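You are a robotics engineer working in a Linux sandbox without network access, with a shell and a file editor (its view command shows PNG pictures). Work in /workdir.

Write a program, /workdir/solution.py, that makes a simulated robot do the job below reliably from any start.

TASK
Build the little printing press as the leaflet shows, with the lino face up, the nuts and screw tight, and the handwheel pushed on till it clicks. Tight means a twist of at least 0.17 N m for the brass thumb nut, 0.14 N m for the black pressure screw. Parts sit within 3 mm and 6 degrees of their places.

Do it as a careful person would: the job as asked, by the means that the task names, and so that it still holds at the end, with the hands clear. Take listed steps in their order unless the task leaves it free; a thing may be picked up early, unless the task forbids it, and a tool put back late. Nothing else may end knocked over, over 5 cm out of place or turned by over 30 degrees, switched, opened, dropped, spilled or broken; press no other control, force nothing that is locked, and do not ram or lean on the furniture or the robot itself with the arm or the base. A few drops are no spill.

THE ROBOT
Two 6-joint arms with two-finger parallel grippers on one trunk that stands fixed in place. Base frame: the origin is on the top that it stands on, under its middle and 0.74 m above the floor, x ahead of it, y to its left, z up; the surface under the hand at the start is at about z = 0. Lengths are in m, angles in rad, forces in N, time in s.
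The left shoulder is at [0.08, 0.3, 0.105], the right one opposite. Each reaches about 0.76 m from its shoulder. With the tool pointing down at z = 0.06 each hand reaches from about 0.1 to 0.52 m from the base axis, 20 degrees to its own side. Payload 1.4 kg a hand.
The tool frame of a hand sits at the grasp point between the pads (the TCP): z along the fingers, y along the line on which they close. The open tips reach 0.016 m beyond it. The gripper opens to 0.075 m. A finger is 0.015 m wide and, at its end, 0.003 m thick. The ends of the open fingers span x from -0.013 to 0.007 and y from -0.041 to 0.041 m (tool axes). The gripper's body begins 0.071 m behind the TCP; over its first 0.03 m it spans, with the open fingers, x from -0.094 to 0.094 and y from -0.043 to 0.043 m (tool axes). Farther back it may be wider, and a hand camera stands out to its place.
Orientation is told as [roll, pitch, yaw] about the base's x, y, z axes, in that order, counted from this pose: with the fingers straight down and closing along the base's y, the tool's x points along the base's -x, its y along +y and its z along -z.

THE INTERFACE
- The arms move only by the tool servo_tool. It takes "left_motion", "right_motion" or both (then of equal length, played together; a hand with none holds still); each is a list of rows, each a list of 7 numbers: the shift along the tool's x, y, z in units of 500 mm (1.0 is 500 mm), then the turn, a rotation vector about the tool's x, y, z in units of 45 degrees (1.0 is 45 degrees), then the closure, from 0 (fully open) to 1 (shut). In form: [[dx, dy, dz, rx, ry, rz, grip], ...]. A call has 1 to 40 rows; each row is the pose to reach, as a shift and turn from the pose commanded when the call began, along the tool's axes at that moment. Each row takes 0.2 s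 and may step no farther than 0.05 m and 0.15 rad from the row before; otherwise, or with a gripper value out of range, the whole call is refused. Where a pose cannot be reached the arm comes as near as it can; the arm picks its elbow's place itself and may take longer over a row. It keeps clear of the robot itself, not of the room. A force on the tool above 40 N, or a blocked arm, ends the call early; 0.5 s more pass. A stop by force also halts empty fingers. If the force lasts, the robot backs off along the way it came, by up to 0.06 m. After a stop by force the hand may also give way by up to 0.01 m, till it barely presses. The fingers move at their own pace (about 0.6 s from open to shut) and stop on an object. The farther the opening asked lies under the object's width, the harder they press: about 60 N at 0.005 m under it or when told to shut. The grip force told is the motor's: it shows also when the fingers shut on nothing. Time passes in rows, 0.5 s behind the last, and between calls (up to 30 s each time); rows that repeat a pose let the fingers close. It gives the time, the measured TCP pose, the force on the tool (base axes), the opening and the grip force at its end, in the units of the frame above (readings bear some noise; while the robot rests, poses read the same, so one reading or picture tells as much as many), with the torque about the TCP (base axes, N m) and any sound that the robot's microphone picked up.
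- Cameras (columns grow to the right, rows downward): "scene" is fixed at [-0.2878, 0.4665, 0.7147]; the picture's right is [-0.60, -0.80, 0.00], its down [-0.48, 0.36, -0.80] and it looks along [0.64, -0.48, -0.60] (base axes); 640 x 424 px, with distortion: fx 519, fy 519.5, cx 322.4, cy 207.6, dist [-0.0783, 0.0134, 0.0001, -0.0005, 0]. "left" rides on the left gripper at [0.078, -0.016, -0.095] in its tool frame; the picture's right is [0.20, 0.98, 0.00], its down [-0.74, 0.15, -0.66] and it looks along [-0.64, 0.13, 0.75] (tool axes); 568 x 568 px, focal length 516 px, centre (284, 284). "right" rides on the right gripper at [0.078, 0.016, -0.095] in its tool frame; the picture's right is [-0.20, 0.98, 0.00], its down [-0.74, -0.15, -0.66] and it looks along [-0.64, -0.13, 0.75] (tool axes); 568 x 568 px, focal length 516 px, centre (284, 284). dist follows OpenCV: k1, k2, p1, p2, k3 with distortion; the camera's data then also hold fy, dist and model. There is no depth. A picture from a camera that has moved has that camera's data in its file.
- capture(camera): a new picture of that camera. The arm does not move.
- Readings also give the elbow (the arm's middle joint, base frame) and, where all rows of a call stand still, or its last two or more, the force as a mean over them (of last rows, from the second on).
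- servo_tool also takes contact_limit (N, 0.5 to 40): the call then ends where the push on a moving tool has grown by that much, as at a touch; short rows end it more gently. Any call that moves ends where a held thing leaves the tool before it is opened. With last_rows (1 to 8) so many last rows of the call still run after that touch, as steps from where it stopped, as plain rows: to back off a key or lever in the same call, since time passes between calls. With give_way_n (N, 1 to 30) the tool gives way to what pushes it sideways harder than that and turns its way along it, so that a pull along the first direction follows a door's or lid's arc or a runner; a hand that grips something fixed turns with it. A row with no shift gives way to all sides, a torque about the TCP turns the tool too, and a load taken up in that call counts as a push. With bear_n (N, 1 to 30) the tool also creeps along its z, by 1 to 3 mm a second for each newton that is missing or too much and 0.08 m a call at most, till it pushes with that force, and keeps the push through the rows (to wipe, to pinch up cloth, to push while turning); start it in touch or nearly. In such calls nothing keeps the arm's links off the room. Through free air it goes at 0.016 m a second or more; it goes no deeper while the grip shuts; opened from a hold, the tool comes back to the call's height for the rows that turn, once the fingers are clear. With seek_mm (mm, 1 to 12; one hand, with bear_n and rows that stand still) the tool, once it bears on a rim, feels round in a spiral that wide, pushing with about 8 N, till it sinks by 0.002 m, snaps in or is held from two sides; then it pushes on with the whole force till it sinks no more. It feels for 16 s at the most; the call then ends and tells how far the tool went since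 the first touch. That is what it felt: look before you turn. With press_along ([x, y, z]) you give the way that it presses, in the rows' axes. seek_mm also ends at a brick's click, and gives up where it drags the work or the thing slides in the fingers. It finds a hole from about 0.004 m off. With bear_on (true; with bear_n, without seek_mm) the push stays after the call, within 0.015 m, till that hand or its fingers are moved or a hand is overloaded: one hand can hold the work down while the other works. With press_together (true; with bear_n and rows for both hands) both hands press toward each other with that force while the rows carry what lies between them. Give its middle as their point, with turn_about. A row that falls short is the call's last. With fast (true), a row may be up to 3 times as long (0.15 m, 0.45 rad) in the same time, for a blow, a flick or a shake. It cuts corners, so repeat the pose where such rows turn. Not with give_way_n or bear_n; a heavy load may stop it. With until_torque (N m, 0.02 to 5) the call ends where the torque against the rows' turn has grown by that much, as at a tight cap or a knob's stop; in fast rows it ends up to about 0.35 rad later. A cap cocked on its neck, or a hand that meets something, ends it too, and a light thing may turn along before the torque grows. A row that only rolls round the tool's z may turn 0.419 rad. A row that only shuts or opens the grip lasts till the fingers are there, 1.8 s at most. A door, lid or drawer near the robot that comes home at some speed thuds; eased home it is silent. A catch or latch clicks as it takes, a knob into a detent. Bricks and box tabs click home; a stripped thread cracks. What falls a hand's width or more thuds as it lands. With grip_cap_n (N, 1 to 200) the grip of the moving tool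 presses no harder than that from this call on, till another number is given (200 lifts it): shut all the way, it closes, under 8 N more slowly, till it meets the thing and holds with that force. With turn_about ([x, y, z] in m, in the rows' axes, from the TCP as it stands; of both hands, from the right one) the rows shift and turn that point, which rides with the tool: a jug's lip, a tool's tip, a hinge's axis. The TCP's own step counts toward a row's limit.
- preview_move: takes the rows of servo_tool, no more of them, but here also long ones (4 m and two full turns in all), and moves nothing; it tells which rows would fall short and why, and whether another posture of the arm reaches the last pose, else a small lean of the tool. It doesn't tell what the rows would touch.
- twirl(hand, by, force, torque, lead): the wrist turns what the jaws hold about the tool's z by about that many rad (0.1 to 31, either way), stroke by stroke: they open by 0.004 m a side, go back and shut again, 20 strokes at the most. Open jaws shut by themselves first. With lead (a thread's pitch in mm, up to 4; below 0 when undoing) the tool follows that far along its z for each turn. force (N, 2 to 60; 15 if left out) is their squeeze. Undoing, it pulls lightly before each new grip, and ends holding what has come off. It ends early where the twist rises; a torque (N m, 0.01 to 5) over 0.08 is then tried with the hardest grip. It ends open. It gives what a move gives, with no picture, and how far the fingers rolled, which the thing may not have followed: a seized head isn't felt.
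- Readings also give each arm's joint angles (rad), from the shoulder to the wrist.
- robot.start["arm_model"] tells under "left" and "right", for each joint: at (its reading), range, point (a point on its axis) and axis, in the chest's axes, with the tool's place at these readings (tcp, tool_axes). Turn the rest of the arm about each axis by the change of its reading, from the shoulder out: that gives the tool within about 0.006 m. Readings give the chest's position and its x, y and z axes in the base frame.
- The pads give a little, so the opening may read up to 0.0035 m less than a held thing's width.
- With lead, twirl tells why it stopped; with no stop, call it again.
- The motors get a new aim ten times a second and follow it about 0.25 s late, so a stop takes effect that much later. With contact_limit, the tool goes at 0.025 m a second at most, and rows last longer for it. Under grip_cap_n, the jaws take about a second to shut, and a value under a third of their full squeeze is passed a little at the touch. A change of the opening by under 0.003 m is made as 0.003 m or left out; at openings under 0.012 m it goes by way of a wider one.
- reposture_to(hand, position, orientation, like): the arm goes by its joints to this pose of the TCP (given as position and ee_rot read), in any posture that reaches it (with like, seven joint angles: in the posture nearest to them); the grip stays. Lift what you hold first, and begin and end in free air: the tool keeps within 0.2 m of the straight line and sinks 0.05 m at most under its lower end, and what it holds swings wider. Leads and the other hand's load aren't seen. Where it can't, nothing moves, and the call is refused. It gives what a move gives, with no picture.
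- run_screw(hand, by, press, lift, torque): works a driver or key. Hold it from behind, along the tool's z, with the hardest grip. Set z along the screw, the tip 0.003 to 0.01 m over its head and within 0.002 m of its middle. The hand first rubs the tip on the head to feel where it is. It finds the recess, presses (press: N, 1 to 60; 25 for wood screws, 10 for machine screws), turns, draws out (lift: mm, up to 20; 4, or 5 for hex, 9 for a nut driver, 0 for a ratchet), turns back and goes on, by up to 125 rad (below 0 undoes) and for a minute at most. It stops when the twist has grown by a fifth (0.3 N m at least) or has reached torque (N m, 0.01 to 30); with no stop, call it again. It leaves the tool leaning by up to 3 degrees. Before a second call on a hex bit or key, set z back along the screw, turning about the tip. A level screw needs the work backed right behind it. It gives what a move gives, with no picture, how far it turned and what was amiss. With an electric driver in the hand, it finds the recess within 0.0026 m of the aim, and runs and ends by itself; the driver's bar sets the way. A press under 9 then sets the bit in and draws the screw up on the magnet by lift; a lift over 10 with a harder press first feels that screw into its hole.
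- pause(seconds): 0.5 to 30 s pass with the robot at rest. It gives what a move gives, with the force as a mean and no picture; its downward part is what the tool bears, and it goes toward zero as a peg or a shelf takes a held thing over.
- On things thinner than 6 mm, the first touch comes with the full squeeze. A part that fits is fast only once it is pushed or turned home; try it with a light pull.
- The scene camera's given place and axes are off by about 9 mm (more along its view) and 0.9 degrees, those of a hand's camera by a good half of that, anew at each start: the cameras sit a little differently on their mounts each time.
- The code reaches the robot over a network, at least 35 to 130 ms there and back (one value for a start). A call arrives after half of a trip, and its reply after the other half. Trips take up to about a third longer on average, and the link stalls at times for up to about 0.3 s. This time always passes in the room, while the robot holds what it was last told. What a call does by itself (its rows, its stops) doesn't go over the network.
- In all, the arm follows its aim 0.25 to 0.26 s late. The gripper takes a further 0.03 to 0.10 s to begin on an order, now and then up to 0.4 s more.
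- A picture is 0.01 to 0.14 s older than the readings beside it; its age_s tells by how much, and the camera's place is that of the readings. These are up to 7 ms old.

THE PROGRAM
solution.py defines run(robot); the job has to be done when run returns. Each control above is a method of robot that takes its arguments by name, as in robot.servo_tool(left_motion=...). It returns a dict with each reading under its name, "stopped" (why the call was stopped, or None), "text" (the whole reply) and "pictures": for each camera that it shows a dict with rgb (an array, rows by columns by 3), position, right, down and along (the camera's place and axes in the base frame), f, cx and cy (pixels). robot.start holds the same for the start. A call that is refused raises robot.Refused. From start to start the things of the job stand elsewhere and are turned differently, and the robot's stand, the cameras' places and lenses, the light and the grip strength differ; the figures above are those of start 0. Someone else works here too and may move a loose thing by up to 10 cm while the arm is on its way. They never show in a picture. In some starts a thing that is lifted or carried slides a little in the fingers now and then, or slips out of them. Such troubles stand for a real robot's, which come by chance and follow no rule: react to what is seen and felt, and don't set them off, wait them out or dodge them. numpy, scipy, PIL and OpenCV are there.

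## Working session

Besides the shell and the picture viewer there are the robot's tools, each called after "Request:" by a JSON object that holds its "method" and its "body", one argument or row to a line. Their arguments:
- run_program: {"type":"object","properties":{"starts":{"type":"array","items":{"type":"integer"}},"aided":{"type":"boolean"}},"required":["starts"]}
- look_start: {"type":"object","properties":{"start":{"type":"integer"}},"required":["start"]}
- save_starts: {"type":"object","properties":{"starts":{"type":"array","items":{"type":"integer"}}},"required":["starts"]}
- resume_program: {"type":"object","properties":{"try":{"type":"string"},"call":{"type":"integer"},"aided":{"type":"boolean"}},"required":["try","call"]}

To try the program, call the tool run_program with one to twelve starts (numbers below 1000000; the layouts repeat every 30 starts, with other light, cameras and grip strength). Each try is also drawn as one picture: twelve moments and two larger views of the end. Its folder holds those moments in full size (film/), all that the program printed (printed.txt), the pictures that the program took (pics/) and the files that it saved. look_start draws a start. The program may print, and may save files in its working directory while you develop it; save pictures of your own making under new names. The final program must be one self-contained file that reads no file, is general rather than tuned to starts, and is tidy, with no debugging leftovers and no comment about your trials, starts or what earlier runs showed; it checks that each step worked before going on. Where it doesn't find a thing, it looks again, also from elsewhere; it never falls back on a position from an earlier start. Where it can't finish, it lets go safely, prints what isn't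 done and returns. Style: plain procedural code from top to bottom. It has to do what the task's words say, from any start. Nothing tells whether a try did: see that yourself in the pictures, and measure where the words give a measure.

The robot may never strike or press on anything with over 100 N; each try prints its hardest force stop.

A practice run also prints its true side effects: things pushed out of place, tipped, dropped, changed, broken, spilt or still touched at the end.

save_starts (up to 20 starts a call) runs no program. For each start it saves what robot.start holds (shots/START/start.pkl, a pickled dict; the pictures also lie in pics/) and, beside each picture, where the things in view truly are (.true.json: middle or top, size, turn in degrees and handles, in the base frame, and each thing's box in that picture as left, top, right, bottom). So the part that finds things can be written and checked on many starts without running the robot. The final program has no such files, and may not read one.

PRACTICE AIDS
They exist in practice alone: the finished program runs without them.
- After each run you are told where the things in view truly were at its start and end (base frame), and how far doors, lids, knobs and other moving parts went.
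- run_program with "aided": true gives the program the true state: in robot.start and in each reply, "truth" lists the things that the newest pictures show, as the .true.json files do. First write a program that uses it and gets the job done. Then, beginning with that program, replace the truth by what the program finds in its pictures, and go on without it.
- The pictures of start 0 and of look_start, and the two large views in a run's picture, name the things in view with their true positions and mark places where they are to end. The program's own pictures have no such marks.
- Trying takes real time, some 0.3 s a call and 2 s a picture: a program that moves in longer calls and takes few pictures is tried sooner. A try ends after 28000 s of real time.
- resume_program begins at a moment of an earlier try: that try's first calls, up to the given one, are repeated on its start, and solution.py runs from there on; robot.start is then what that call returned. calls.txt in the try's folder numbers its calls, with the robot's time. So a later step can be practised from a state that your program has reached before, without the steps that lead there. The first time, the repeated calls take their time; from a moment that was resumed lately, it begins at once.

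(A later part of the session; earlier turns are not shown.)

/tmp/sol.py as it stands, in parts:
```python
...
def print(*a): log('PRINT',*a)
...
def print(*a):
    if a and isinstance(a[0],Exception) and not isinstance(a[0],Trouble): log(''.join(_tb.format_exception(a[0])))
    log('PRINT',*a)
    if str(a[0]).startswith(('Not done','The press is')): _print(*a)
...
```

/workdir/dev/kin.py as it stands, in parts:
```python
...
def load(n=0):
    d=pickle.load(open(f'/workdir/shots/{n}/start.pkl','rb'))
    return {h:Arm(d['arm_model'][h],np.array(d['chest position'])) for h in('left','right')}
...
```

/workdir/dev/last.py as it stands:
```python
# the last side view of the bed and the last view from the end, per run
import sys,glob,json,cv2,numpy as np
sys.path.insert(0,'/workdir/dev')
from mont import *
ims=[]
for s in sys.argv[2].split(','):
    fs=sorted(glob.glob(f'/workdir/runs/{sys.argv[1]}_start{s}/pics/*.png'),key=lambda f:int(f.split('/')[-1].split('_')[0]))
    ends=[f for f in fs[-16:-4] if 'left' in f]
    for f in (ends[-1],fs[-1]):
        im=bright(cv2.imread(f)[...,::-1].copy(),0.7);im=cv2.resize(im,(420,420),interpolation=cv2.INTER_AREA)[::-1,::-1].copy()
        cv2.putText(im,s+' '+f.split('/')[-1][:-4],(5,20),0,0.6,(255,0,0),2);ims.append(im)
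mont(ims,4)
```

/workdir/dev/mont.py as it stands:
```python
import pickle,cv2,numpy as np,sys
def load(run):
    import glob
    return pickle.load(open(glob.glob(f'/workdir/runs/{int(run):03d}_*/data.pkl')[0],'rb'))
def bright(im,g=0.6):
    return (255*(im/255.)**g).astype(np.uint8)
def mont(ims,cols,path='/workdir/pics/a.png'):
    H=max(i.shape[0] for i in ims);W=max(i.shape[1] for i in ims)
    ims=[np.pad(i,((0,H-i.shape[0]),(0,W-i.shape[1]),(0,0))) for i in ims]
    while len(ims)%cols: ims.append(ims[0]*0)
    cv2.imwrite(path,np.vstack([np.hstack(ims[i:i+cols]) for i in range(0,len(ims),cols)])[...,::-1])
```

Request:
{"method": "run_program", "body": {
  "starts": [325,332,333,337,342,343,354,357,358,359]
}}

```text
start 325: the program ran to its end; ended at 2774 s after 1100 calls; force stops 0; side effects: none; picture: runs/046_start325/film.png
truly, at the start (base frame, m): bronze fork bearing middle [0.187, 0.193, 0.018], turned 50.0 degrees; black pressure block middle [0.357, 0.277, 0.014], turned -115.0 degrees; bronze fork bearing middle [0.258, 0.058, 0.024], turned -34.0 degrees; black pressure block middle [0.35, -0.046, 0.014], turned -77.0 degrees; steel roller middle [0.26, -0.137, 0.026], turned 153.0 degrees; press bed middle [0.39, 0.37, 0.021], turned -90.0 degrees; lino block middle [0.308, 0.196, 0.013], turned 135.0 degrees; black rubber roller middle [0.35, -0.125, 0.026], turned 170.0 degrees; steel yoke middle [0.4, 0.235, 0.021], turned -90.0 degrees; green bridge plate middle [0.53, -0.228, 0.012], turned -29.0 degrees; brass thumb nut middle [0.382, -0.248, 0.013], turned 167.0 degrees; brass thumb nut middle [0.472, -0.306, 0.013], turned -150.0 degrees; black pressure screw middle [0.489, 0.255, 0.021], turned -136.0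 degrees; red handwheel middle [0.326, -0.242, 0.034], turned -180.0 degrees; folded red t-shirt middle [0.3, -0.465, 0.031], turned -89.0 degrees; folded red t-shirt middle [0.31, -0.461, 0.01], turned -91.0 degrees
truly, at the end (base frame, m): black pressure block middle [0.38, 0.028, 0.106], turned -90.0 degrees; bronze fork bearing middle [0.381, 0.028, 0.046], turned -90.0 degrees; press bed middle [0.381, 0.07, 0.061], turned -90.0 degrees; lino block middle [0.381, 0.069, 0.068], turned 90.0 degrees; black rubber roller middle [0.38, 0.069, 0.088], turned 179.0 degrees; green bridge plate middle [0.381, 0.069, 0.135], turned 90.0 degrees; brass thumb nut middle [0.399, 0.028, 0.145], turned 91.0 degrees; brass thumb nut middle [0.362, 0.111, 0.145], turned -121.0 degrees; black pressure screw middle [0.381, 0.069, 0.149], turned -142.0 degrees; red handwheel middle [0.381, -0.003, 0.042], turned -180.0 degrees; folded red t-shirt middle [0.3, -0.465, 0.031], turned -89.0 degrees; folded red t-shirt middle [0.31, -0.461, 0.01], turned -91.0 degrees; press frame middle [0.38, 0.07, 0.079], turned -90.0 degrees; press parts board middle [0.36, 0.07, 0.015], turned -90.0 degrees
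the nut does not sit well in the fingers
the fingers do not get round the handwheel
The press is built.

start 332: the program ran to its end; ended at 2790 s after 1096 calls; force stops 0; side effects: none; picture: runs/046_start332/film.png
truly, at the start (base frame, m): bronze fork bearing middle [0.198, 0.091, 0.018], turned 169.0 degrees; black pressure block middle [0.323, 0.212, 0.014], turned -17.0 degrees; bronze fork bearing middle [0.255, -0.035, 0.024], turned 109.0 degrees; black pressure block middle [0.452, 0.075, 0.014], turned -96.0 degrees; steel roller middle [0.26, -0.237, 0.026], turned 149.0 degrees; press bed middle [0.39, 0.27, 0.021], turned -90.0 degrees; lino block middle [0.199, 0.234, 0.011], turned -56.0 degrees; black rubber roller middle [0.35, -0.225, 0.026], turned 170.0 degrees; steel yoke middle [0.4, 0.135, 0.021], turned -90.0 degrees; green bridge plate middle [0.432, -0.269, 0.021], turned 90.0 degrees; brass thumb nut middle [0.356, -0.387, 0.013], turned 161.0 degrees; brass thumb nut middle [0.525, -0.388, 0.007], turned 13.0 degrees; black pressure screw middle [0.466, 0.159, 0.021], turned -169.0 degrees; red handwheel middle [0.326, -0.342, 0.034], turned -180.0 degrees; press frame middle [0.38, -0.03, 0.079], turned -90.0 degrees; press parts board middle [0.36, -0.03, 0.015], turned -90.0 degrees
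truly, at the end (base frame, m): press bed middle [0.38, -0.029, 0.061], turned -90.0 degrees; lino block middle [0.38, -0.029, 0.068], turned -90.0 degrees; green bridge plate middle [0.38, -0.03, 0.135], turned -90.0 degrees; brass thumb nut middle [0.399, -0.071, 0.145], turned -85.0 degrees; brass thumb nut middle [0.362, 0.012, 0.145], turned 53.0 degrees; black pressure screw middle [0.38, -0.03, 0.149], turned 163.0 degrees; red handwheel middle [0.38, -0.102, 0.042], turned 179.0 degrees; folded red t-shirt middle [0.3, -0.565, 0.031], turned -89.0 degrees; folded red t-shirt middle [0.31, -0.561, 0.01], turned -91.0 degrees; blue relief ink can middle [0.562, 0.63, 0.027], turned -90.0 degrees; press frame middle [0.381, -0.03, 0.079], turned -90.0 degrees; press parts board middle [0.36, -0.03, 0.015], turned -90.0 degrees
The press is built.

start 333: the program ran to its end; ended at 2631 s after 1035 calls; force stops 0; side effects: none; picture: runs/046_start333/film.png
truly, at the start (base frame, m): bronze fork bearing middle [0.151, 0.137, 0.018], turned 166.0 degrees; black pressure block middle [0.492, 0.21, 0.014], turned -86.0 degrees; bronze fork bearing middle [0.141, 0.082, 0.018], turned -5.0 degrees; steel roller middle [0.26, -0.287, 0.026], turned 158.0 degrees; press bed middle [0.39, 0.22, 0.021], turned -90.0 degrees; lino block middle [0.195, -0.05, 0.01], turned -89.0 degrees; black rubber roller middle [0.35, -0.275, 0.026], turned 174.0 degrees; steel yoke middle [0.4, 0.085, 0.021], turned -90.0 degrees; green bridge plate middle [0.461, -0.304, 0.023], turned 165.0 degrees; brass thumb nut middle [0.504, -0.47, 0.01], turned -166.0 degrees; brass thumb nut middle [0.508, -0.39, 0.013], turned -70.0 degrees; black pressure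 screw middle [0.397, 0.286, 0.03], turned -152.0 degrees; red handwheel middle [0.326, -0.392, 0.034], turned -180.0 degrees; press frame middle [0.38, -0.08, 0.079], turned -90.0 degrees; press parts board middle [0.36, -0.08, 0.015], turned -90.0 degrees; blue relief ink can middle [0.562, 0.58, 0.027], turned -90.0 degrees
truly, at the end (base frame, m): bronze fork bearing middle [0.38, -0.037, 0.046], turned -90.0 degrees; black pressure block middle [0.381, -0.038, 0.106], turned -91.0 degrees; black pressure block middle [0.38, -0.119, 0.106], turned 90.0 degrees; steel roller middle [0.38, -0.09, 0.042], turned 178.0 degrees; press bed middle [0.38, -0.079, 0.061], turned -90.0 degrees; lino block middle [0.381, -0.079, 0.068], turned -90.0 degrees; black rubber roller middle [0.381, -0.079, 0.088], turned -2.0 degrees; steel yoke middle [0.38, -0.078, 0.119], turned -90.0 degrees; green bridge plate middle [0.38, -0.079, 0.135], turned -91.0 degrees; brass thumb nut middle [0.362, -0.037, 0.145], turned -43.0 degrees; brass thumb nut middle [0.399, -0.12, 0.145], turned -89.0 degrees; black pressure screw middle [0.38, -0.079, 0.149], turned -176.0 degrees; folded red t-shirt middle [0.3, -0.615, 0.031], turned -89.0 degrees; folded red t-shirt middle [0.31, -0.611, 0.01], turned -91.0 degrees; press frame middle [0.38, -0.078, 0.079], turned -90.0 degrees; press parts board middle [0.36, -0.079, 0.015], turned -90.0 degrees
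The press is built.

start 337: the program ran to its end; ended at 2941 s after 1151 calls; force stops 0; side effects: none; picture: runs/046_start337/film.png
truly, at the start (base frame, m): bronze fork bearing middle [0.254, 0.158, 0.024], turned 93.0 degrees; black pressure block middle [0.38, 0.337, 0.014], turned 165.0 degrees; bronze fork bearing middle [0.2, 0.057, 0.024], turned 19.0 degrees; black pressure block middle [0.304, 0.07, 0.014], turned 124.0 degrees; steel roller middle [0.21, -0.237, 0.026], turned 156.0 degrees; press bed middle [0.34, 0.27, 0.021], turned -90.0 degrees; lino block middle [0.078, 0.137, 0.007], turned 132.0 degrees; black rubber roller middle [0.3, -0.225, 0.026], turned 176.0 degrees; steel yoke middle [0.35, 0.135, 0.021], turned -90.0 degrees; green bridge plate middle [0.404, -0.148, 0.013], turned 8.0 degrees; brass thumb nut middle [0.455, -0.351, 0.013], turned -178.0 degrees; brass thumb nut middle [0.398, -0.389, 0.013], turned 95.0 degrees; black pressure screw middle [0.258, 0.2, 0.021], turned 98.0 degrees; red handwheel middle [0.276, -0.342, 0.034], turned -180.0 degrees; press frame middle [0.33, -0.03, 0.079], turned -90.0 degrees; blue postcard pack middle [0.612, -0.46, 0.011], turned -93.0 degrees
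truly, at the end (base frame, m): bronze fork bearing middle [0.33, 0.011, 0.046], turned 90.0 degrees; black pressure block middle [0.33, -0.071, 0.106], turned 90.0 degrees; bronze fork bearing middle [0.33, -0.071, 0.046], turned -91.0 degrees; black pressure block middle [0.33, 0.011, 0.106], turned 90.0 degrees; steel roller middle [0.33, -0.041, 0.042], turned 2.0 degrees; press bed middle [0.33, -0.03, 0.061], turned -90.0 degrees; lino block middle [0.33, -0.03, 0.068], turned 90.0 degrees; black rubber roller middle [0.33, -0.029, 0.088], turned -179.0 degrees; steel yoke middle [0.33, -0.03, 0.119], turned -90.0 degrees; green bridge plate middle [0.33, -0.03, 0.135], turned 90.0 degrees; brass thumb nut middle [0.348, -0.071, 0.145], turned -156.0 degrees; brass thumb nut middle [0.312, 0.011, 0.145], turned 85.0 degrees; black pressure screw middle [0.33, -0.03, 0.149], turned 145.0 degrees; red handwheel middle [0.329, -0.102, 0.042], turned 180.0 degrees; folded red t-shirt middle [0.25, -0.565, 0.031], turned -89.0 degrees; folded red t-shirt middle [0.26, -0.561, 0.01], turned -91.0 degrees
the lino is not where it was seen
the screw does not sit in its place
The press is built.

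start 342: the program ran to its end; ended at 3031 s after 1143 calls; force stops 0; side effects: none; picture: runs/046_start342/film.png
truly, at the start (base frame, m): bronze fork bearing middle [0.258, 0.377, 0.009], turned -63.0 degrees; black pressure block middle [0.313, 0.136, 0.014], turned -176.0 degrees; bronze fork bearing middle [0.301, 0.214, 0.024], turned 112.0 degrees; black pressure block middle [0.32, 0.053, 0.014], turned -107.0 degrees; steel roller middle [0.26, -0.237, 0.026], turned 158.0 degrees; press bed middle [0.39, 0.27, 0.021], turned -90.0 degrees; lino block middle [0.138, 0.243, 0.007], turned 180.0 degrees; black rubber roller middle [0.35, -0.225, 0.026], turned 177.0 degrees; steel yoke middle [0.4, 0.135, 0.021], turned -90.0 degrees; brass thumb nut middle [0.33, -0.375, 0.013], turned -170.0 degrees; brass thumb nut middle [0.384, -0.334, 0.013], turned 137.0 degrees; black pressure screw middle [0.493, 0.271, 0.021], turned -94.0 degrees; red handwheel middle [0.326, -0.342, 0.034], turned -180.0 degrees; press frame middle [0.38, -0.03, 0.079], turned -90.0 degrees; press parts board middle [0.36, -0.03, 0.015], turned -90.0 degrees; folded red t-shirt middle [0.31, -0.561, 0.01], turned -91.0 degrees
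truly, at the end (base frame, m): bronze fork bearing middle [0.38, -0.071, 0.046], turned 89.0 degrees; black pressure block middle [0.38, -0.071, 0.106], turned 90.0 degrees; bronze fork bearing middle [0.38, 0.012, 0.046], turned 90.0 degrees; black pressure block middle [0.381, 0.011, 0.106], turned -90.0 degrees; steel roller middle [0.38, -0.041, 0.042], turned 0.0 degrees; press bed middle [0.381, -0.03, 0.061], turned -90.0 degrees; lino block middle [0.381, -0.03, 0.068], turned -90.0 degrees; black rubber roller middle [0.38, -0.03, 0.088], turned -4.0 degrees; steel yoke middle [0.38, -0.029, 0.119], turned -90.0 degrees; green bridge plate middle [0.38, -0.029, 0.135], turned 89.0 degrees; brass thumb nut middle [0.399, -0.071, 0.145], turned 135.0 degrees; brass thumb nut middle [0.362, 0.012, 0.145], turned 171.0 degrees; black pressure screw middle [0.38, -0.029, 0.149], turned 141.0 degrees; red handwheel middle [0.38, -0.102, 0.042], turned 179.0 degrees; folded red t-shirt middle [0.3, -0.565, 0.031], turned -89.0 degrees; folded red t-shirt middle [0.31, -0.561, 0.01], turned -91.0 degrees
the fingers do not get round the steel roller
The press is built.

start 343: the program ran to its end; ended at 2818 s after 1092 calls; force stops 0; side effects: none; picture: runs/046_start343/film.png
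truly, at the start (base frame, m): bronze fork bearing middle [0.194, 0.214, 0.02], turned -50.0 degrees; black pressure block middle [0.314, 0.043, 0.014], turned 102.0 degrees; bronze fork bearing middle [0.251, -0.147, 0.024], turned 81.0 degrees; black pressure block middle [0.505, -0.128, 0.014], turned -10.0 degrees; steel roller middle [0.26, -0.337, 0.026], turned 154.0 degrees; press bed middle [0.39, 0.17, 0.021], turned -90.0 degrees; lino block middle [0.281, -0.029, 0.013], turned -112.0 degrees; black rubber roller middle [0.35, -0.325, 0.026], turned 171.0 degrees; steel yoke middle [0.4, 0.035, 0.021], turned -90.0 degrees; green bridge plate middle [0.487, -0.37, 0.019], turned -117.0 degrees; brass thumb nut middle [0.5, -0.464, 0.013], turned -87.0 degrees; brass thumb nut middle [0.414, -0.485, 0.013], turned -170.0 degrees; black pressure screw middle [0.444, 0.058, 0.021], turned -138.0 degrees; red handwheel middle [0.326, -0.442, 0.034], turned -180.0 degrees; press frame middle [0.38, -0.13, 0.079], turned -90.0 degrees; press parts board middle [0.36, -0.13, 0.015], turned -90.0 degrees
truly, at the end (base frame, m): black pressure block middle [0.381, -0.089, 0.106], turned 89.0 degrees; bronze fork bearing middle [0.381, -0.089, 0.046], turned 90.0 degrees; press bed middle [0.379, -0.13, 0.061], turned -91.0 degrees; lino block middle [0.379, -0.13, 0.068], turned -91.0 degrees; black rubber roller middle [0.381, -0.13, 0.088], turned 1.0 degrees; green bridge plate middle [0.381, -0.131, 0.135], turned -90.0 degrees; brass thumb nut middle [0.399, -0.171, 0.145], turned -100.0 degrees; brass thumb nut middle [0.362, -0.089, 0.145], turned -64.0 degrees; black pressure screw middle [0.381, -0.131, 0.149], turned 149.0 degrees; red handwheel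 middle [0.381, -0.203, 0.042], turned 0.0 degrees; folded red t-shirt middle [0.3, -0.665, 0.031], turned -89.0 degrees; folded red t-shirt middle [0.31, -0.661, 0.01], turned -91.0 degrees; press frame middle [0.381, -0.13, 0.079], turned -90.0 degrees; press parts board middle [0.36, -0.13, 0.015], turned -90.0 degrees; blue relief ink can middle [0.562, 0.53, 0.027], turned -90.0 degrees
The press is built.

start 354: the program ran to its end; ended at 2719 s after 1045 calls; force stops 0; side effects: none; picture: runs/046_start354/film.png
truly, at the start (base frame, m): bronze fork bearing middle [0.214, -0.019, 0.024], turned 51.0 degrees; black pressure block middle [0.508, 0.18, 0.014], turned 9.0 degrees; bronze fork bearing middle [0.276, 0.06, 0.024], turned 25.0 degrees; black pressure block middle [0.508, 0.109, 0.014], turned -65.0 degrees; steel roller middle [0.26, -0.237, 0.026], turned 150.0 degrees; press bed middle [0.39, 0.27, 0.021], turned -90.0 degrees; lino block middle [0.257, 0.295, 0.013], turned 22.0 degrees; black rubber roller middle [0.35, -0.225, 0.026], turned 172.0 degrees; steel yoke middle [0.4, 0.135, 0.021], turned -90.0 degrees; green bridge plate middle [0.472, -0.206, 0.022], turned -179.0 degrees; brass thumb nut middle [0.39, -0.382, 0.013], turned -68.0 degrees; brass thumb nut middle [0.468, -0.408, 0.013], turned 98.0 degrees; black pressure screw middle [0.309, 0.14, 0.021], turned -157.0 degrees; red handwheel middle [0.326, -0.342, 0.034], turned -180.0 degrees; press frame middle [0.38, -0.03, 0.079], turned -90.0 degrees; press parts board middle [0.36, -0.03, 0.015], turned -90.0 degrees
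truly, at the end (base frame, m): bronze fork bearing middle [0.381, 0.011, 0.046], turned 90.0 degrees; black pressure block middle [0.38, 0.01, 0.106], turned -91.0 degrees; steel roller middle [0.38, -0.042, 0.042], turned -1.0 degrees; press bed middle [0.381, -0.03, 0.061], turned -90.0 degrees; lino block middle [0.381, -0.03, 0.068], turned 90.0 degrees; black rubber roller middle [0.38, -0.031, 0.088], turned 179.0 degrees; steel yoke middle [0.381, -0.03, 0.119], turned -90.0 degrees; green bridge plate middle [0.38, -0.031, 0.135], turned -90.0 degrees; brass thumb nut middle [0.399, -0.072, 0.145], turned 37.0 degrees; brass thumb nut middle [0.362, 0.011, 0.145], turned 157.0 degrees; black pressure screw middle [0.38, -0.031, 0.149], turned 137.0 degrees; folded red t-shirt middle [0.3, -0.565, 0.031], turned -89.0 degrees; folded red t-shirt middle [0.31, -0.561, 0.01], turned -91.0 degrees; blue relief ink can middle [0.562, 0.63, 0.027], turned -90.0 degrees; press frame middle [0.38, -0.03, 0.079], turned -90.0 degrees; press parts board middle [0.36, -0.03, 0.015], turned -90.0 degrees
The press is built.

start 357: the program ran to its end; ended at 3064 s after 1151 calls; force stops 0; side effects: none; picture: runs/046_start357/film.png
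truly, at the start (base frame, m): bronze fork bearing middle [0.087, 0.101, 0.018], turned -101.0 degrees; black pressure block middle [0.343, 0.086, 0.014], turned -72.0 degrees; bronze fork bearing middle [0.183, -0.1, 0.018], turned -56.0 degrees; black pressure block middle [0.464, -0.012, 0.014], turned 158.0 degrees; steel roller middle [0.26, -0.337, 0.026], turned 158.0 degrees; press bed middle [0.39, 0.17, 0.021], turned -90.0 degrees; lino block middle [0.231, 0.192, 0.013], turned -169.0 degrees; black rubber roller middle [0.35, -0.325, 0.026], turned 175.0 degrees; steel yoke middle [0.4, 0.035, 0.021], turned -90.0 degrees; green bridge plate middle [0.537, -0.363, 0.011], turned 58.0 degrees; brass thumb nut middle [0.494, -0.519, 0.008], turned -176.0 degrees; brass thumb nut middle [0.4, -0.458, 0.013], turned -133.0 degrees; black pressure screw middle [0.502, 0.132, 0.021], turned -80.0 degrees; red handwheel middle [0.326, -0.442, 0.034], turned -180.0 degrees; press frame middle [0.38, -0.13, 0.079], turned -90.0 degrees; press parts board middle [0.36, -0.13, 0.015], turned -90.0 degrees
truly, at the end (base frame, m): black pressure block middle [0.381, -0.088, 0.106], turned -90.0 degrees; bronze fork bearing middle [0.38, -0.171, 0.046], turned -91.0 degrees; black pressure block middle [0.381, -0.17, 0.106], turned 90.0 degrees; steel roller middle [0.38, -0.141, 0.042], turned 178.0 degrees; press bed middle [0.38, -0.129, 0.061], turned -90.0 degrees; lino block middle [0.38, -0.129, 0.068], turned 90.0 degrees; black rubber roller middle [0.381, -0.129, 0.088], turned 1.0 degrees; steel yoke middle [0.38, -0.129, 0.119], turned -90.0 degrees; green bridge plate middle [0.381, -0.129, 0.135], turned 90.0 degrees; brass thumb nut middle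 [0.362, -0.088, 0.145], turned -94.0 degrees; brass thumb nut middle [0.399, -0.171, 0.145], turned -63.0 degrees; black pressure screw middle [0.381, -0.129, 0.149], turned 119.0 degrees; red handwheel middle [0.38, -0.202, 0.042], turned 179.0 degrees; folded red t-shirt middle [0.3, -0.665, 0.031], turned -89.0 degrees; folded red t-shirt middle [0.31, -0.661, 0.01], turned -91.0 degrees; press frame middle [0.381, -0.129, 0.079], turned -90.0 degrees
The press is built.

start 358: the program ran to its end; ended at 3031 s after 1145 calls; force stops 0; side effects: none; picture: runs/046_start358/film.png
truly, at the start (base frame, m): bronze fork bearing middle [0.176, 0.119, 0.024], turned -171.0 degrees; black pressure block middle [0.304, 0.134, 0.014], turned 125.0 degrees; bronze fork bearing middle [0.135, -0.042, 0.018], turned 104.0 degrees; black pressure block middle [0.28, 0.045, 0.014], turned -90.0 degrees; steel roller middle [0.21, -0.287, 0.026], turned 153.0 degrees; press bed middle [0.34, 0.22, 0.021], turned -90.0 degrees; lino block middle [0.148, 0.214, 0.011], turned -28.0 degrees; black rubber roller middle [0.3, -0.275, 0.026], turned 176.0 degrees; steel yoke middle [0.35, 0.085, 0.021], turned -90.0 degrees; green bridge plate middle [0.376, -0.257, 0.023], turned -73.0 degrees; brass thumb nut middle [0.398, -0.422, 0.013], turned -155.0 degrees; brass thumb nut middle [0.444, -0.473, 0.011], turned 178.0 degrees; black pressure screw middle [0.459, 0.172, 0.021], turned -40.0 degrees; red handwheel middle [0.276, -0.392, 0.034], turned -180.0 degrees; press frame middle [0.33, -0.08, 0.079], turned -90.0 degrees; press parts board middle [0.31, -0.08, 0.015], turned -90.0 degrees
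truly, at the end (base frame, m): bronze fork bearing middle [0.33, -0.038, 0.046], turned -90.0 degrees; black pressure block middle [0.33, -0.038, 0.106], turned -90.0 degrees; press bed middle [0.331, -0.079, 0.061], turned -90.0 degrees; lino block middle [0.331, -0.079, 0.068], turned -90.0 degrees; black rubber roller middle [0.33, -0.08, 0.088], turned 177.0 degrees; steel yoke middle [0.33, -0.08, 0.119], turned -90.0 degrees; green bridge plate middle [0.33, -0.079, 0.135], turned -90.0 degrees; brass thumb nut middle [0.312, -0.039, 0.145], turned -100.0 degrees; brass thumb nut middle [0.348, -0.121, 0.145], turned -52.0 degrees; black pressure screw middle [0.33, -0.079, 0.149], turned -112.0 degrees; red handwheel middle [0.329, -0.152, 0.042], turned 179.0 degrees; folded red t-shirt middle [0.25, -0.615, 0.031], turned -89.0 degrees; folded red t-shirt middle [0.26, -0.611, 0.01], turned -91.0 degrees; blue relief ink can middle [0.512, 0.58, 0.027], turned -90.0 degrees; press frame middle [0.33, -0.08, 0.079], turned -90.0 degrees; press parts board middle [0.31, -0.08, 0.015], turned -90.0 degrees
the left arm finds no free way
the left arm finds no free way
the left arm finds no free way
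The press is built.

start 359: the program ran to its end; ended at 2741 s after 1097 calls; force stops 0; side effects: none; picture: runs/046_start359/film.png
truly, at the start (base frame, m): bronze fork bearing middle [0.295, 0.131, 0.024], turned 89.0 degrees; black pressure block middle [0.357, 0.135, 0.014], turned -10.0 degrees; bronze fork bearing middle [0.132, 0.113, 0.018], turned -84.0 degrees; black pressure block middle [0.33, 0.095, 0.014], turned -90.0 degrees; steel roller middle [0.26, -0.237, 0.026], turned 157.0 degrees; press bed middle [0.39, 0.27, 0.021], turned -90.0 degrees; lino block middle [0.245, 0.322, 0.013], turned -150.0 degrees; black rubber roller middle [0.35, -0.225, 0.026], turned 175.0 degrees; steel yoke middle [0.4, 0.135, 0.021], turned -90.0 degrees; green bridge plate middle [0.487, -0.269, 0.019], turned 156.0 degrees; brass thumb nut middle [0.457, -0.378, 0.013], turned -11.0 degrees; brass thumb nut middle [0.445, -0.42, 0.008], turned -108.0 degrees; black pressure screw middle [0.484, 0.196, 0.021], turned -47.0 degrees; red handwheel middle [0.326, -0.342, 0.034], turned -180.0 degrees; press frame middle [0.38, -0.03, 0.079], turned -90.0 degrees; press parts board middle [0.36, -0.03, 0.015], turned -90.0 degrees
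truly, at the end (base frame, m): black pressure block middle [0.381, 0.011, 0.106], turned 90.0 degrees; bronze fork bearing middle [0.381, 0.011, 0.046], turned -90.0 degrees; steel roller middle [0.38, -0.041, 0.042], turned -1.0 degrees; press bed middle [0.381, -0.03, 0.061], turned -90.0 degrees; lino block middle [0.381, -0.03, 0.068], turned -90.0 degrees; black rubber roller middle [0.381, -0.03, 0.088], turned 2.0 degrees; steel yoke middle [0.38, -0.03, 0.119], turned -90.0 degrees; green bridge plate middle [0.38, -0.03, 0.135], turned -90.0 degrees; brass thumb nut middle [0.362, 0.011, 0.145], turned 11.0 degrees; brass thumb nut middle [0.399, -0.071, 0.145], turned -29.0 degrees; black pressure screw middle [0.38, -0.03, 0.149], turned 135.0 degrees; red handwheel middle [0.38, -0.102, 0.042], turned 179.0 degrees; folded red t-shirt middle [0.3, -0.565, 0.031], turned -89.0 degrees; folded red t-shirt middle [0.31, -0.561, 0.01], turned -91.0 degrees; blue relief ink can middle [0.562, 0.63, 0.027], turned -90.0 degrees; press frame middle [0.381, -0.03, 0.079], turned -90.0 degrees
The press is built.
```

```bash
cd /workdir; md5sum solution.py /tmp/final_045.py runs/046_start359/solution.py; cat > dev/sy.py <<'E'
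# screw: true turn and height at each stroke in aided runs
import glob,pickle,numpy as np
for d in sorted(glob.glob('/workdir/runs/03[0126]_start*')):
    try: C=pickle.load(open(d+'/calls.pkl','rb'))
    except Exception: continue
    rows=[];f=None
    for name,kw,r in C:
        for t in r.get('truth') or []:
            if t['name']=='press frame': f=np.array(t['centre'])
            if name=='capture' and t['name']=='black pressure screw' and f is not None and np.hypot(*(np.array(t['centre'])-f)[:2])<0.003 and t['centre'][2]<0.16:
                row=(round(t['centre'][2]*1000,1),[v for k,v in t.items() if 'turn' in k or 'yaw' in k][0])
                if not rows or rows[-1]!=row: rows.append(row)
    if rows: print(d.split('/')[-1],'first',rows[0],'last',*rows[-4:],'total %.0f'%sum((a[1]-b[1]+30)%360-30 for a,b in zip(rows,rows[1:])))
E
python dev/sy.py | cut -c1-150; python dev/last.py 046 332,333,354,358,325,343
```

```text
f5a9255d3a0f9babbc09f985fd76f589  solution.py
f5a9255d3a0f9babbc09f985fd76f589  /tmp/final_045.py
f5a9255d3a0f9babbc09f985fd76f589  runs/046_start359/solution.py
030_start34 first (157.0, -18.0) last (150.0, 112.0) (149.0, -6.0) (149.0, -12.0) (149.0, -19.0) total 2161
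030_start35 first (157.0, 106.0) last (150.0, -124.0) (149.0, 119.0) (149.0, 111.0) (149.0, 106.0) total 2160
030_start45 first (157.0, 137.0) last (149.0, 154.0) (149.0, 144.0) (149.0, 136.0) (149.0, 137.0) total 2160
030_start46 first (157.0, 121.0) last (149.0, 141.0) (149.0, 131.0) (149.0, 121.0) (149.0, 122.0) total 2159
030_start47 first (157.0, 134.0) last (149.0, 144.0) (149.0, 134.0) (149.0, 135.0) (149.0, 134.0) total 2160
030_start48 first (153.0, -31.0) last (150.0, 176.0) (149.0, 56.0) (149.0, 43.0) (149.0, 41.0) total 2448
030_start49 first (157.0, 163.0) last (150.0, -53.0) (149.0, -172.0) (149.0, 175.0) (149.0, 163.0) total 2160
030_start51 first (157.0, -165.0) last (149.0, -151.0) (149.0, -149.0) (149.0, -161.0) (149.0, -165.0) total 2160
030_start52 first (157.0, 119.0) last (150.0, 11.0) (150.0, -108.0) (149.0, 132.0) (149.0, 119.0) total 2160
031_start60 first (157.0, 54.0) last (150.0, -40.0) (150.0, -167.0) (149.0, 68.0) (149.0, 54.0) total 2160
031_start61 first (157.0, 118.0) last (150.0, -98.0) (149.0, 144.0) (149.0, 130.0) (149.0, 118.0) total 2160
031_start62 first (157.0, 170.0) last (150.0, -37.0) (149.0, -155.0) (149.0, -176.0) (149.0, 170.0) total 2160
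031_start63 first (157.0, 165.0) last (149.0, -176.0) (149.0, 175.0) (149.0, 164.0) (149.0, 165.0) total 2160
031_start67 first (157.0, 135.0) last (149.0, 156.0) (149.0, 147.0) (149.0, 142.0) (149.0, 136.0) total 2159
031_start68 first (157.0, 131.0) last (149.0, 150.0) (149.0, 143.0) (149.0, 131.0) (149.0, 130.0) total 2161
031_start69 first (157.0, 132.0) last (149.0, -105.0) (149.0, 143.0) (149.0, 136.0) (149.0, 132.0) total 2160
031_start78 first (157.0, -159.0) last (150.0, 86.0) (149.0, -34.0) (149.0, -147.0) (149.0, -159.0) total 2160
031_start83 first (157.0, 150.0) last (150.0, 56.0) (150.0, -70.0) (149.0, 165.0) (149.0, 149.0) total 2161
031_start85 first (157.0, 165.0) last (150.0, -64.0) (149.0, 179.0) (149.0, 165.0) (149.0, 166.0) total 2159
032_start101 first (157.0, 121.0) last (149.0, 158.0) (149.0, 133.0) (149.0, 122.0) (149.0, 120.0) total 2161
032_start102 first (157.0, 142.0) last (150.0, -70.0) (149.0, 172.0) (149.0, 157.0) (149.0, 142.0) total 2160
032_start103 first (157.0, 148.0) last (150.0, -72.0) (149.0, 161.0) (149.0, 148.0) (149.0, 149.0) total 2159
032_start104 first (157.0, 57.0) last (149.0, 77.0) (149.0, 68.0) (149.0, 57.0) (149.0, 58.0) total 2159
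032_start110 first (157.0, 86.0) last (150.0, -26.0) (150.0, -146.0) (149.0, 98.0) (149.0, 86.0) total 2160
032_start114 first (157.0, 136.0) last (150.0, -84.0) (149.0, 158.0) (149.0, 146.0) (149.0, 136.0) total 2160
032_start116 first (157.0, 115.0) last (149.0, 128.0) (149.0, 114.0) (149.0, 115.0) (149.0, 114.0) total 2161
032_start117 first (157.0, 129.0) last (150.0, -83.0) (149.0, 143.0) (149.0, 128.0) (149.0, 129.0) total 2160
032_start118 first (157.0, -152.0) last (149.0, -133.0) (149.0, -143.0) (149.0, -153.0) (149.0, -152.0) total 2160
032_start119 first (157.0, -138.0) last (149.0, -110.0) (149.0, -124.0) (149.0, -138.0) (149.0, -139.0) total 2161
036_start124 first (157.0, -86.0) last (150.0, 167.0) (150.0, 47.0) (149.0, -72.0) (149.0, -86.0) total 2160
036_start125 first (157.0, -96.0) last (150.0, 40.0) (149.0, -84.0) (149.0, -93.0) (149.0, -96.0) total 2160
036_start126 first (157.0, 106.0) last (150.0, -106.0) (149.0, 121.0) (149.0, 116.0) (149.0, 106.0) total 2160
036_start135 first (157.0, 146.0) last (149.0, 160.0) (149.0, 149.0) (149.0, 146.0) (149.0, 147.0) total 2159
036_start136 first (157.0, 136.0) last (150.0, -82.0) (149.0, 153.0) (149.0, 136.0) (149.0, 137.0) total 2159
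036_start137 first (157.0, 135.0) last (150.0, 33.0) (150.0, -95.0) (149.0, 149.0) (149.0, 135.0) total 2160
036_start139 first (157.0, 132.0) last (150.0, -94.0) (149.0, 148.0) (149.0, 146.0) (149.0, 132.0) total 2160
036_start141 first (157.0, 138.0) last (150.0, -85.0) (149.0, 151.0) (149.0, 140.0) (149.0, 139.0) total 2159
036_start142 first (157.0, 121.0) last (150.0, 11.0) (150.0, -109.0) (149.0, 133.0) (149.0, 121.0) total 2160
036_start145 first (157.0, 135.0) last (150.0, -94.0) (149.0, 147.0) (149.0, 139.0) (149.0, 134.0) total 2161
```

View /workdir/pics/a.png

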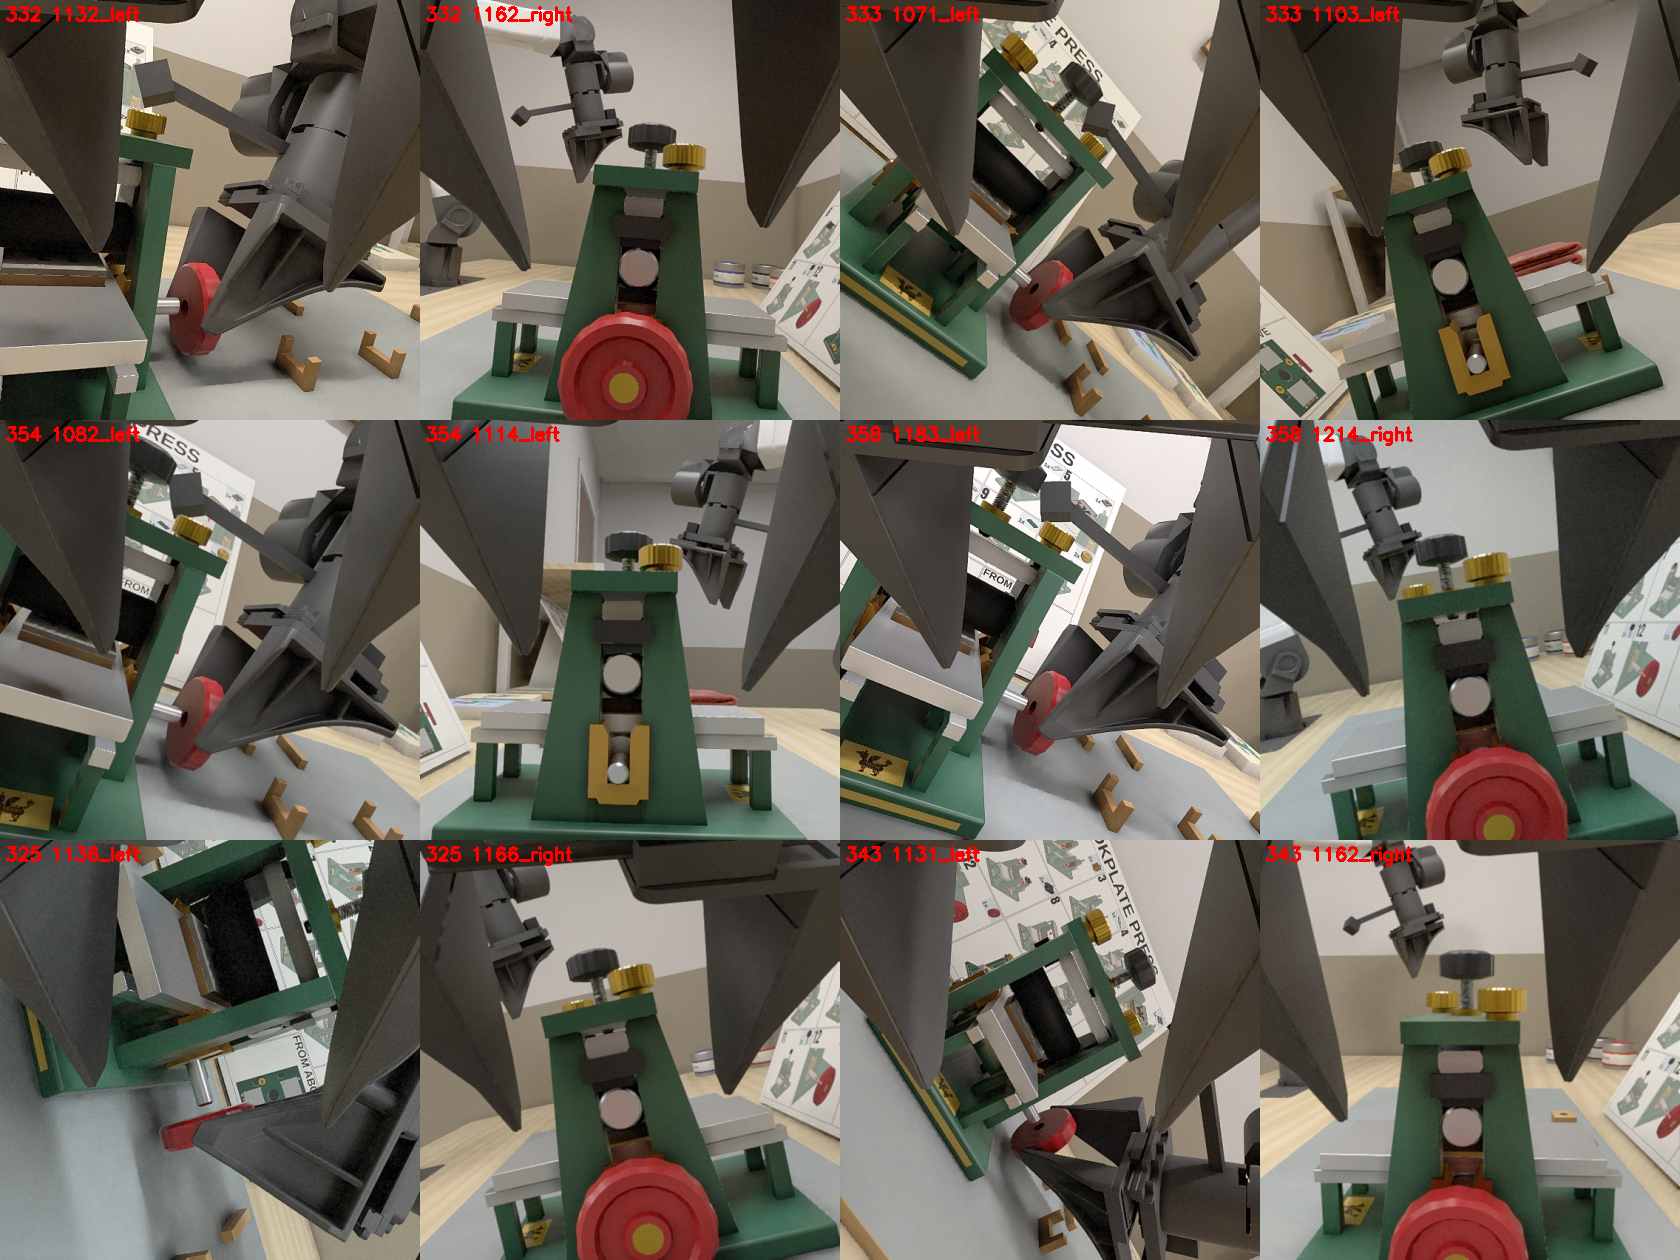

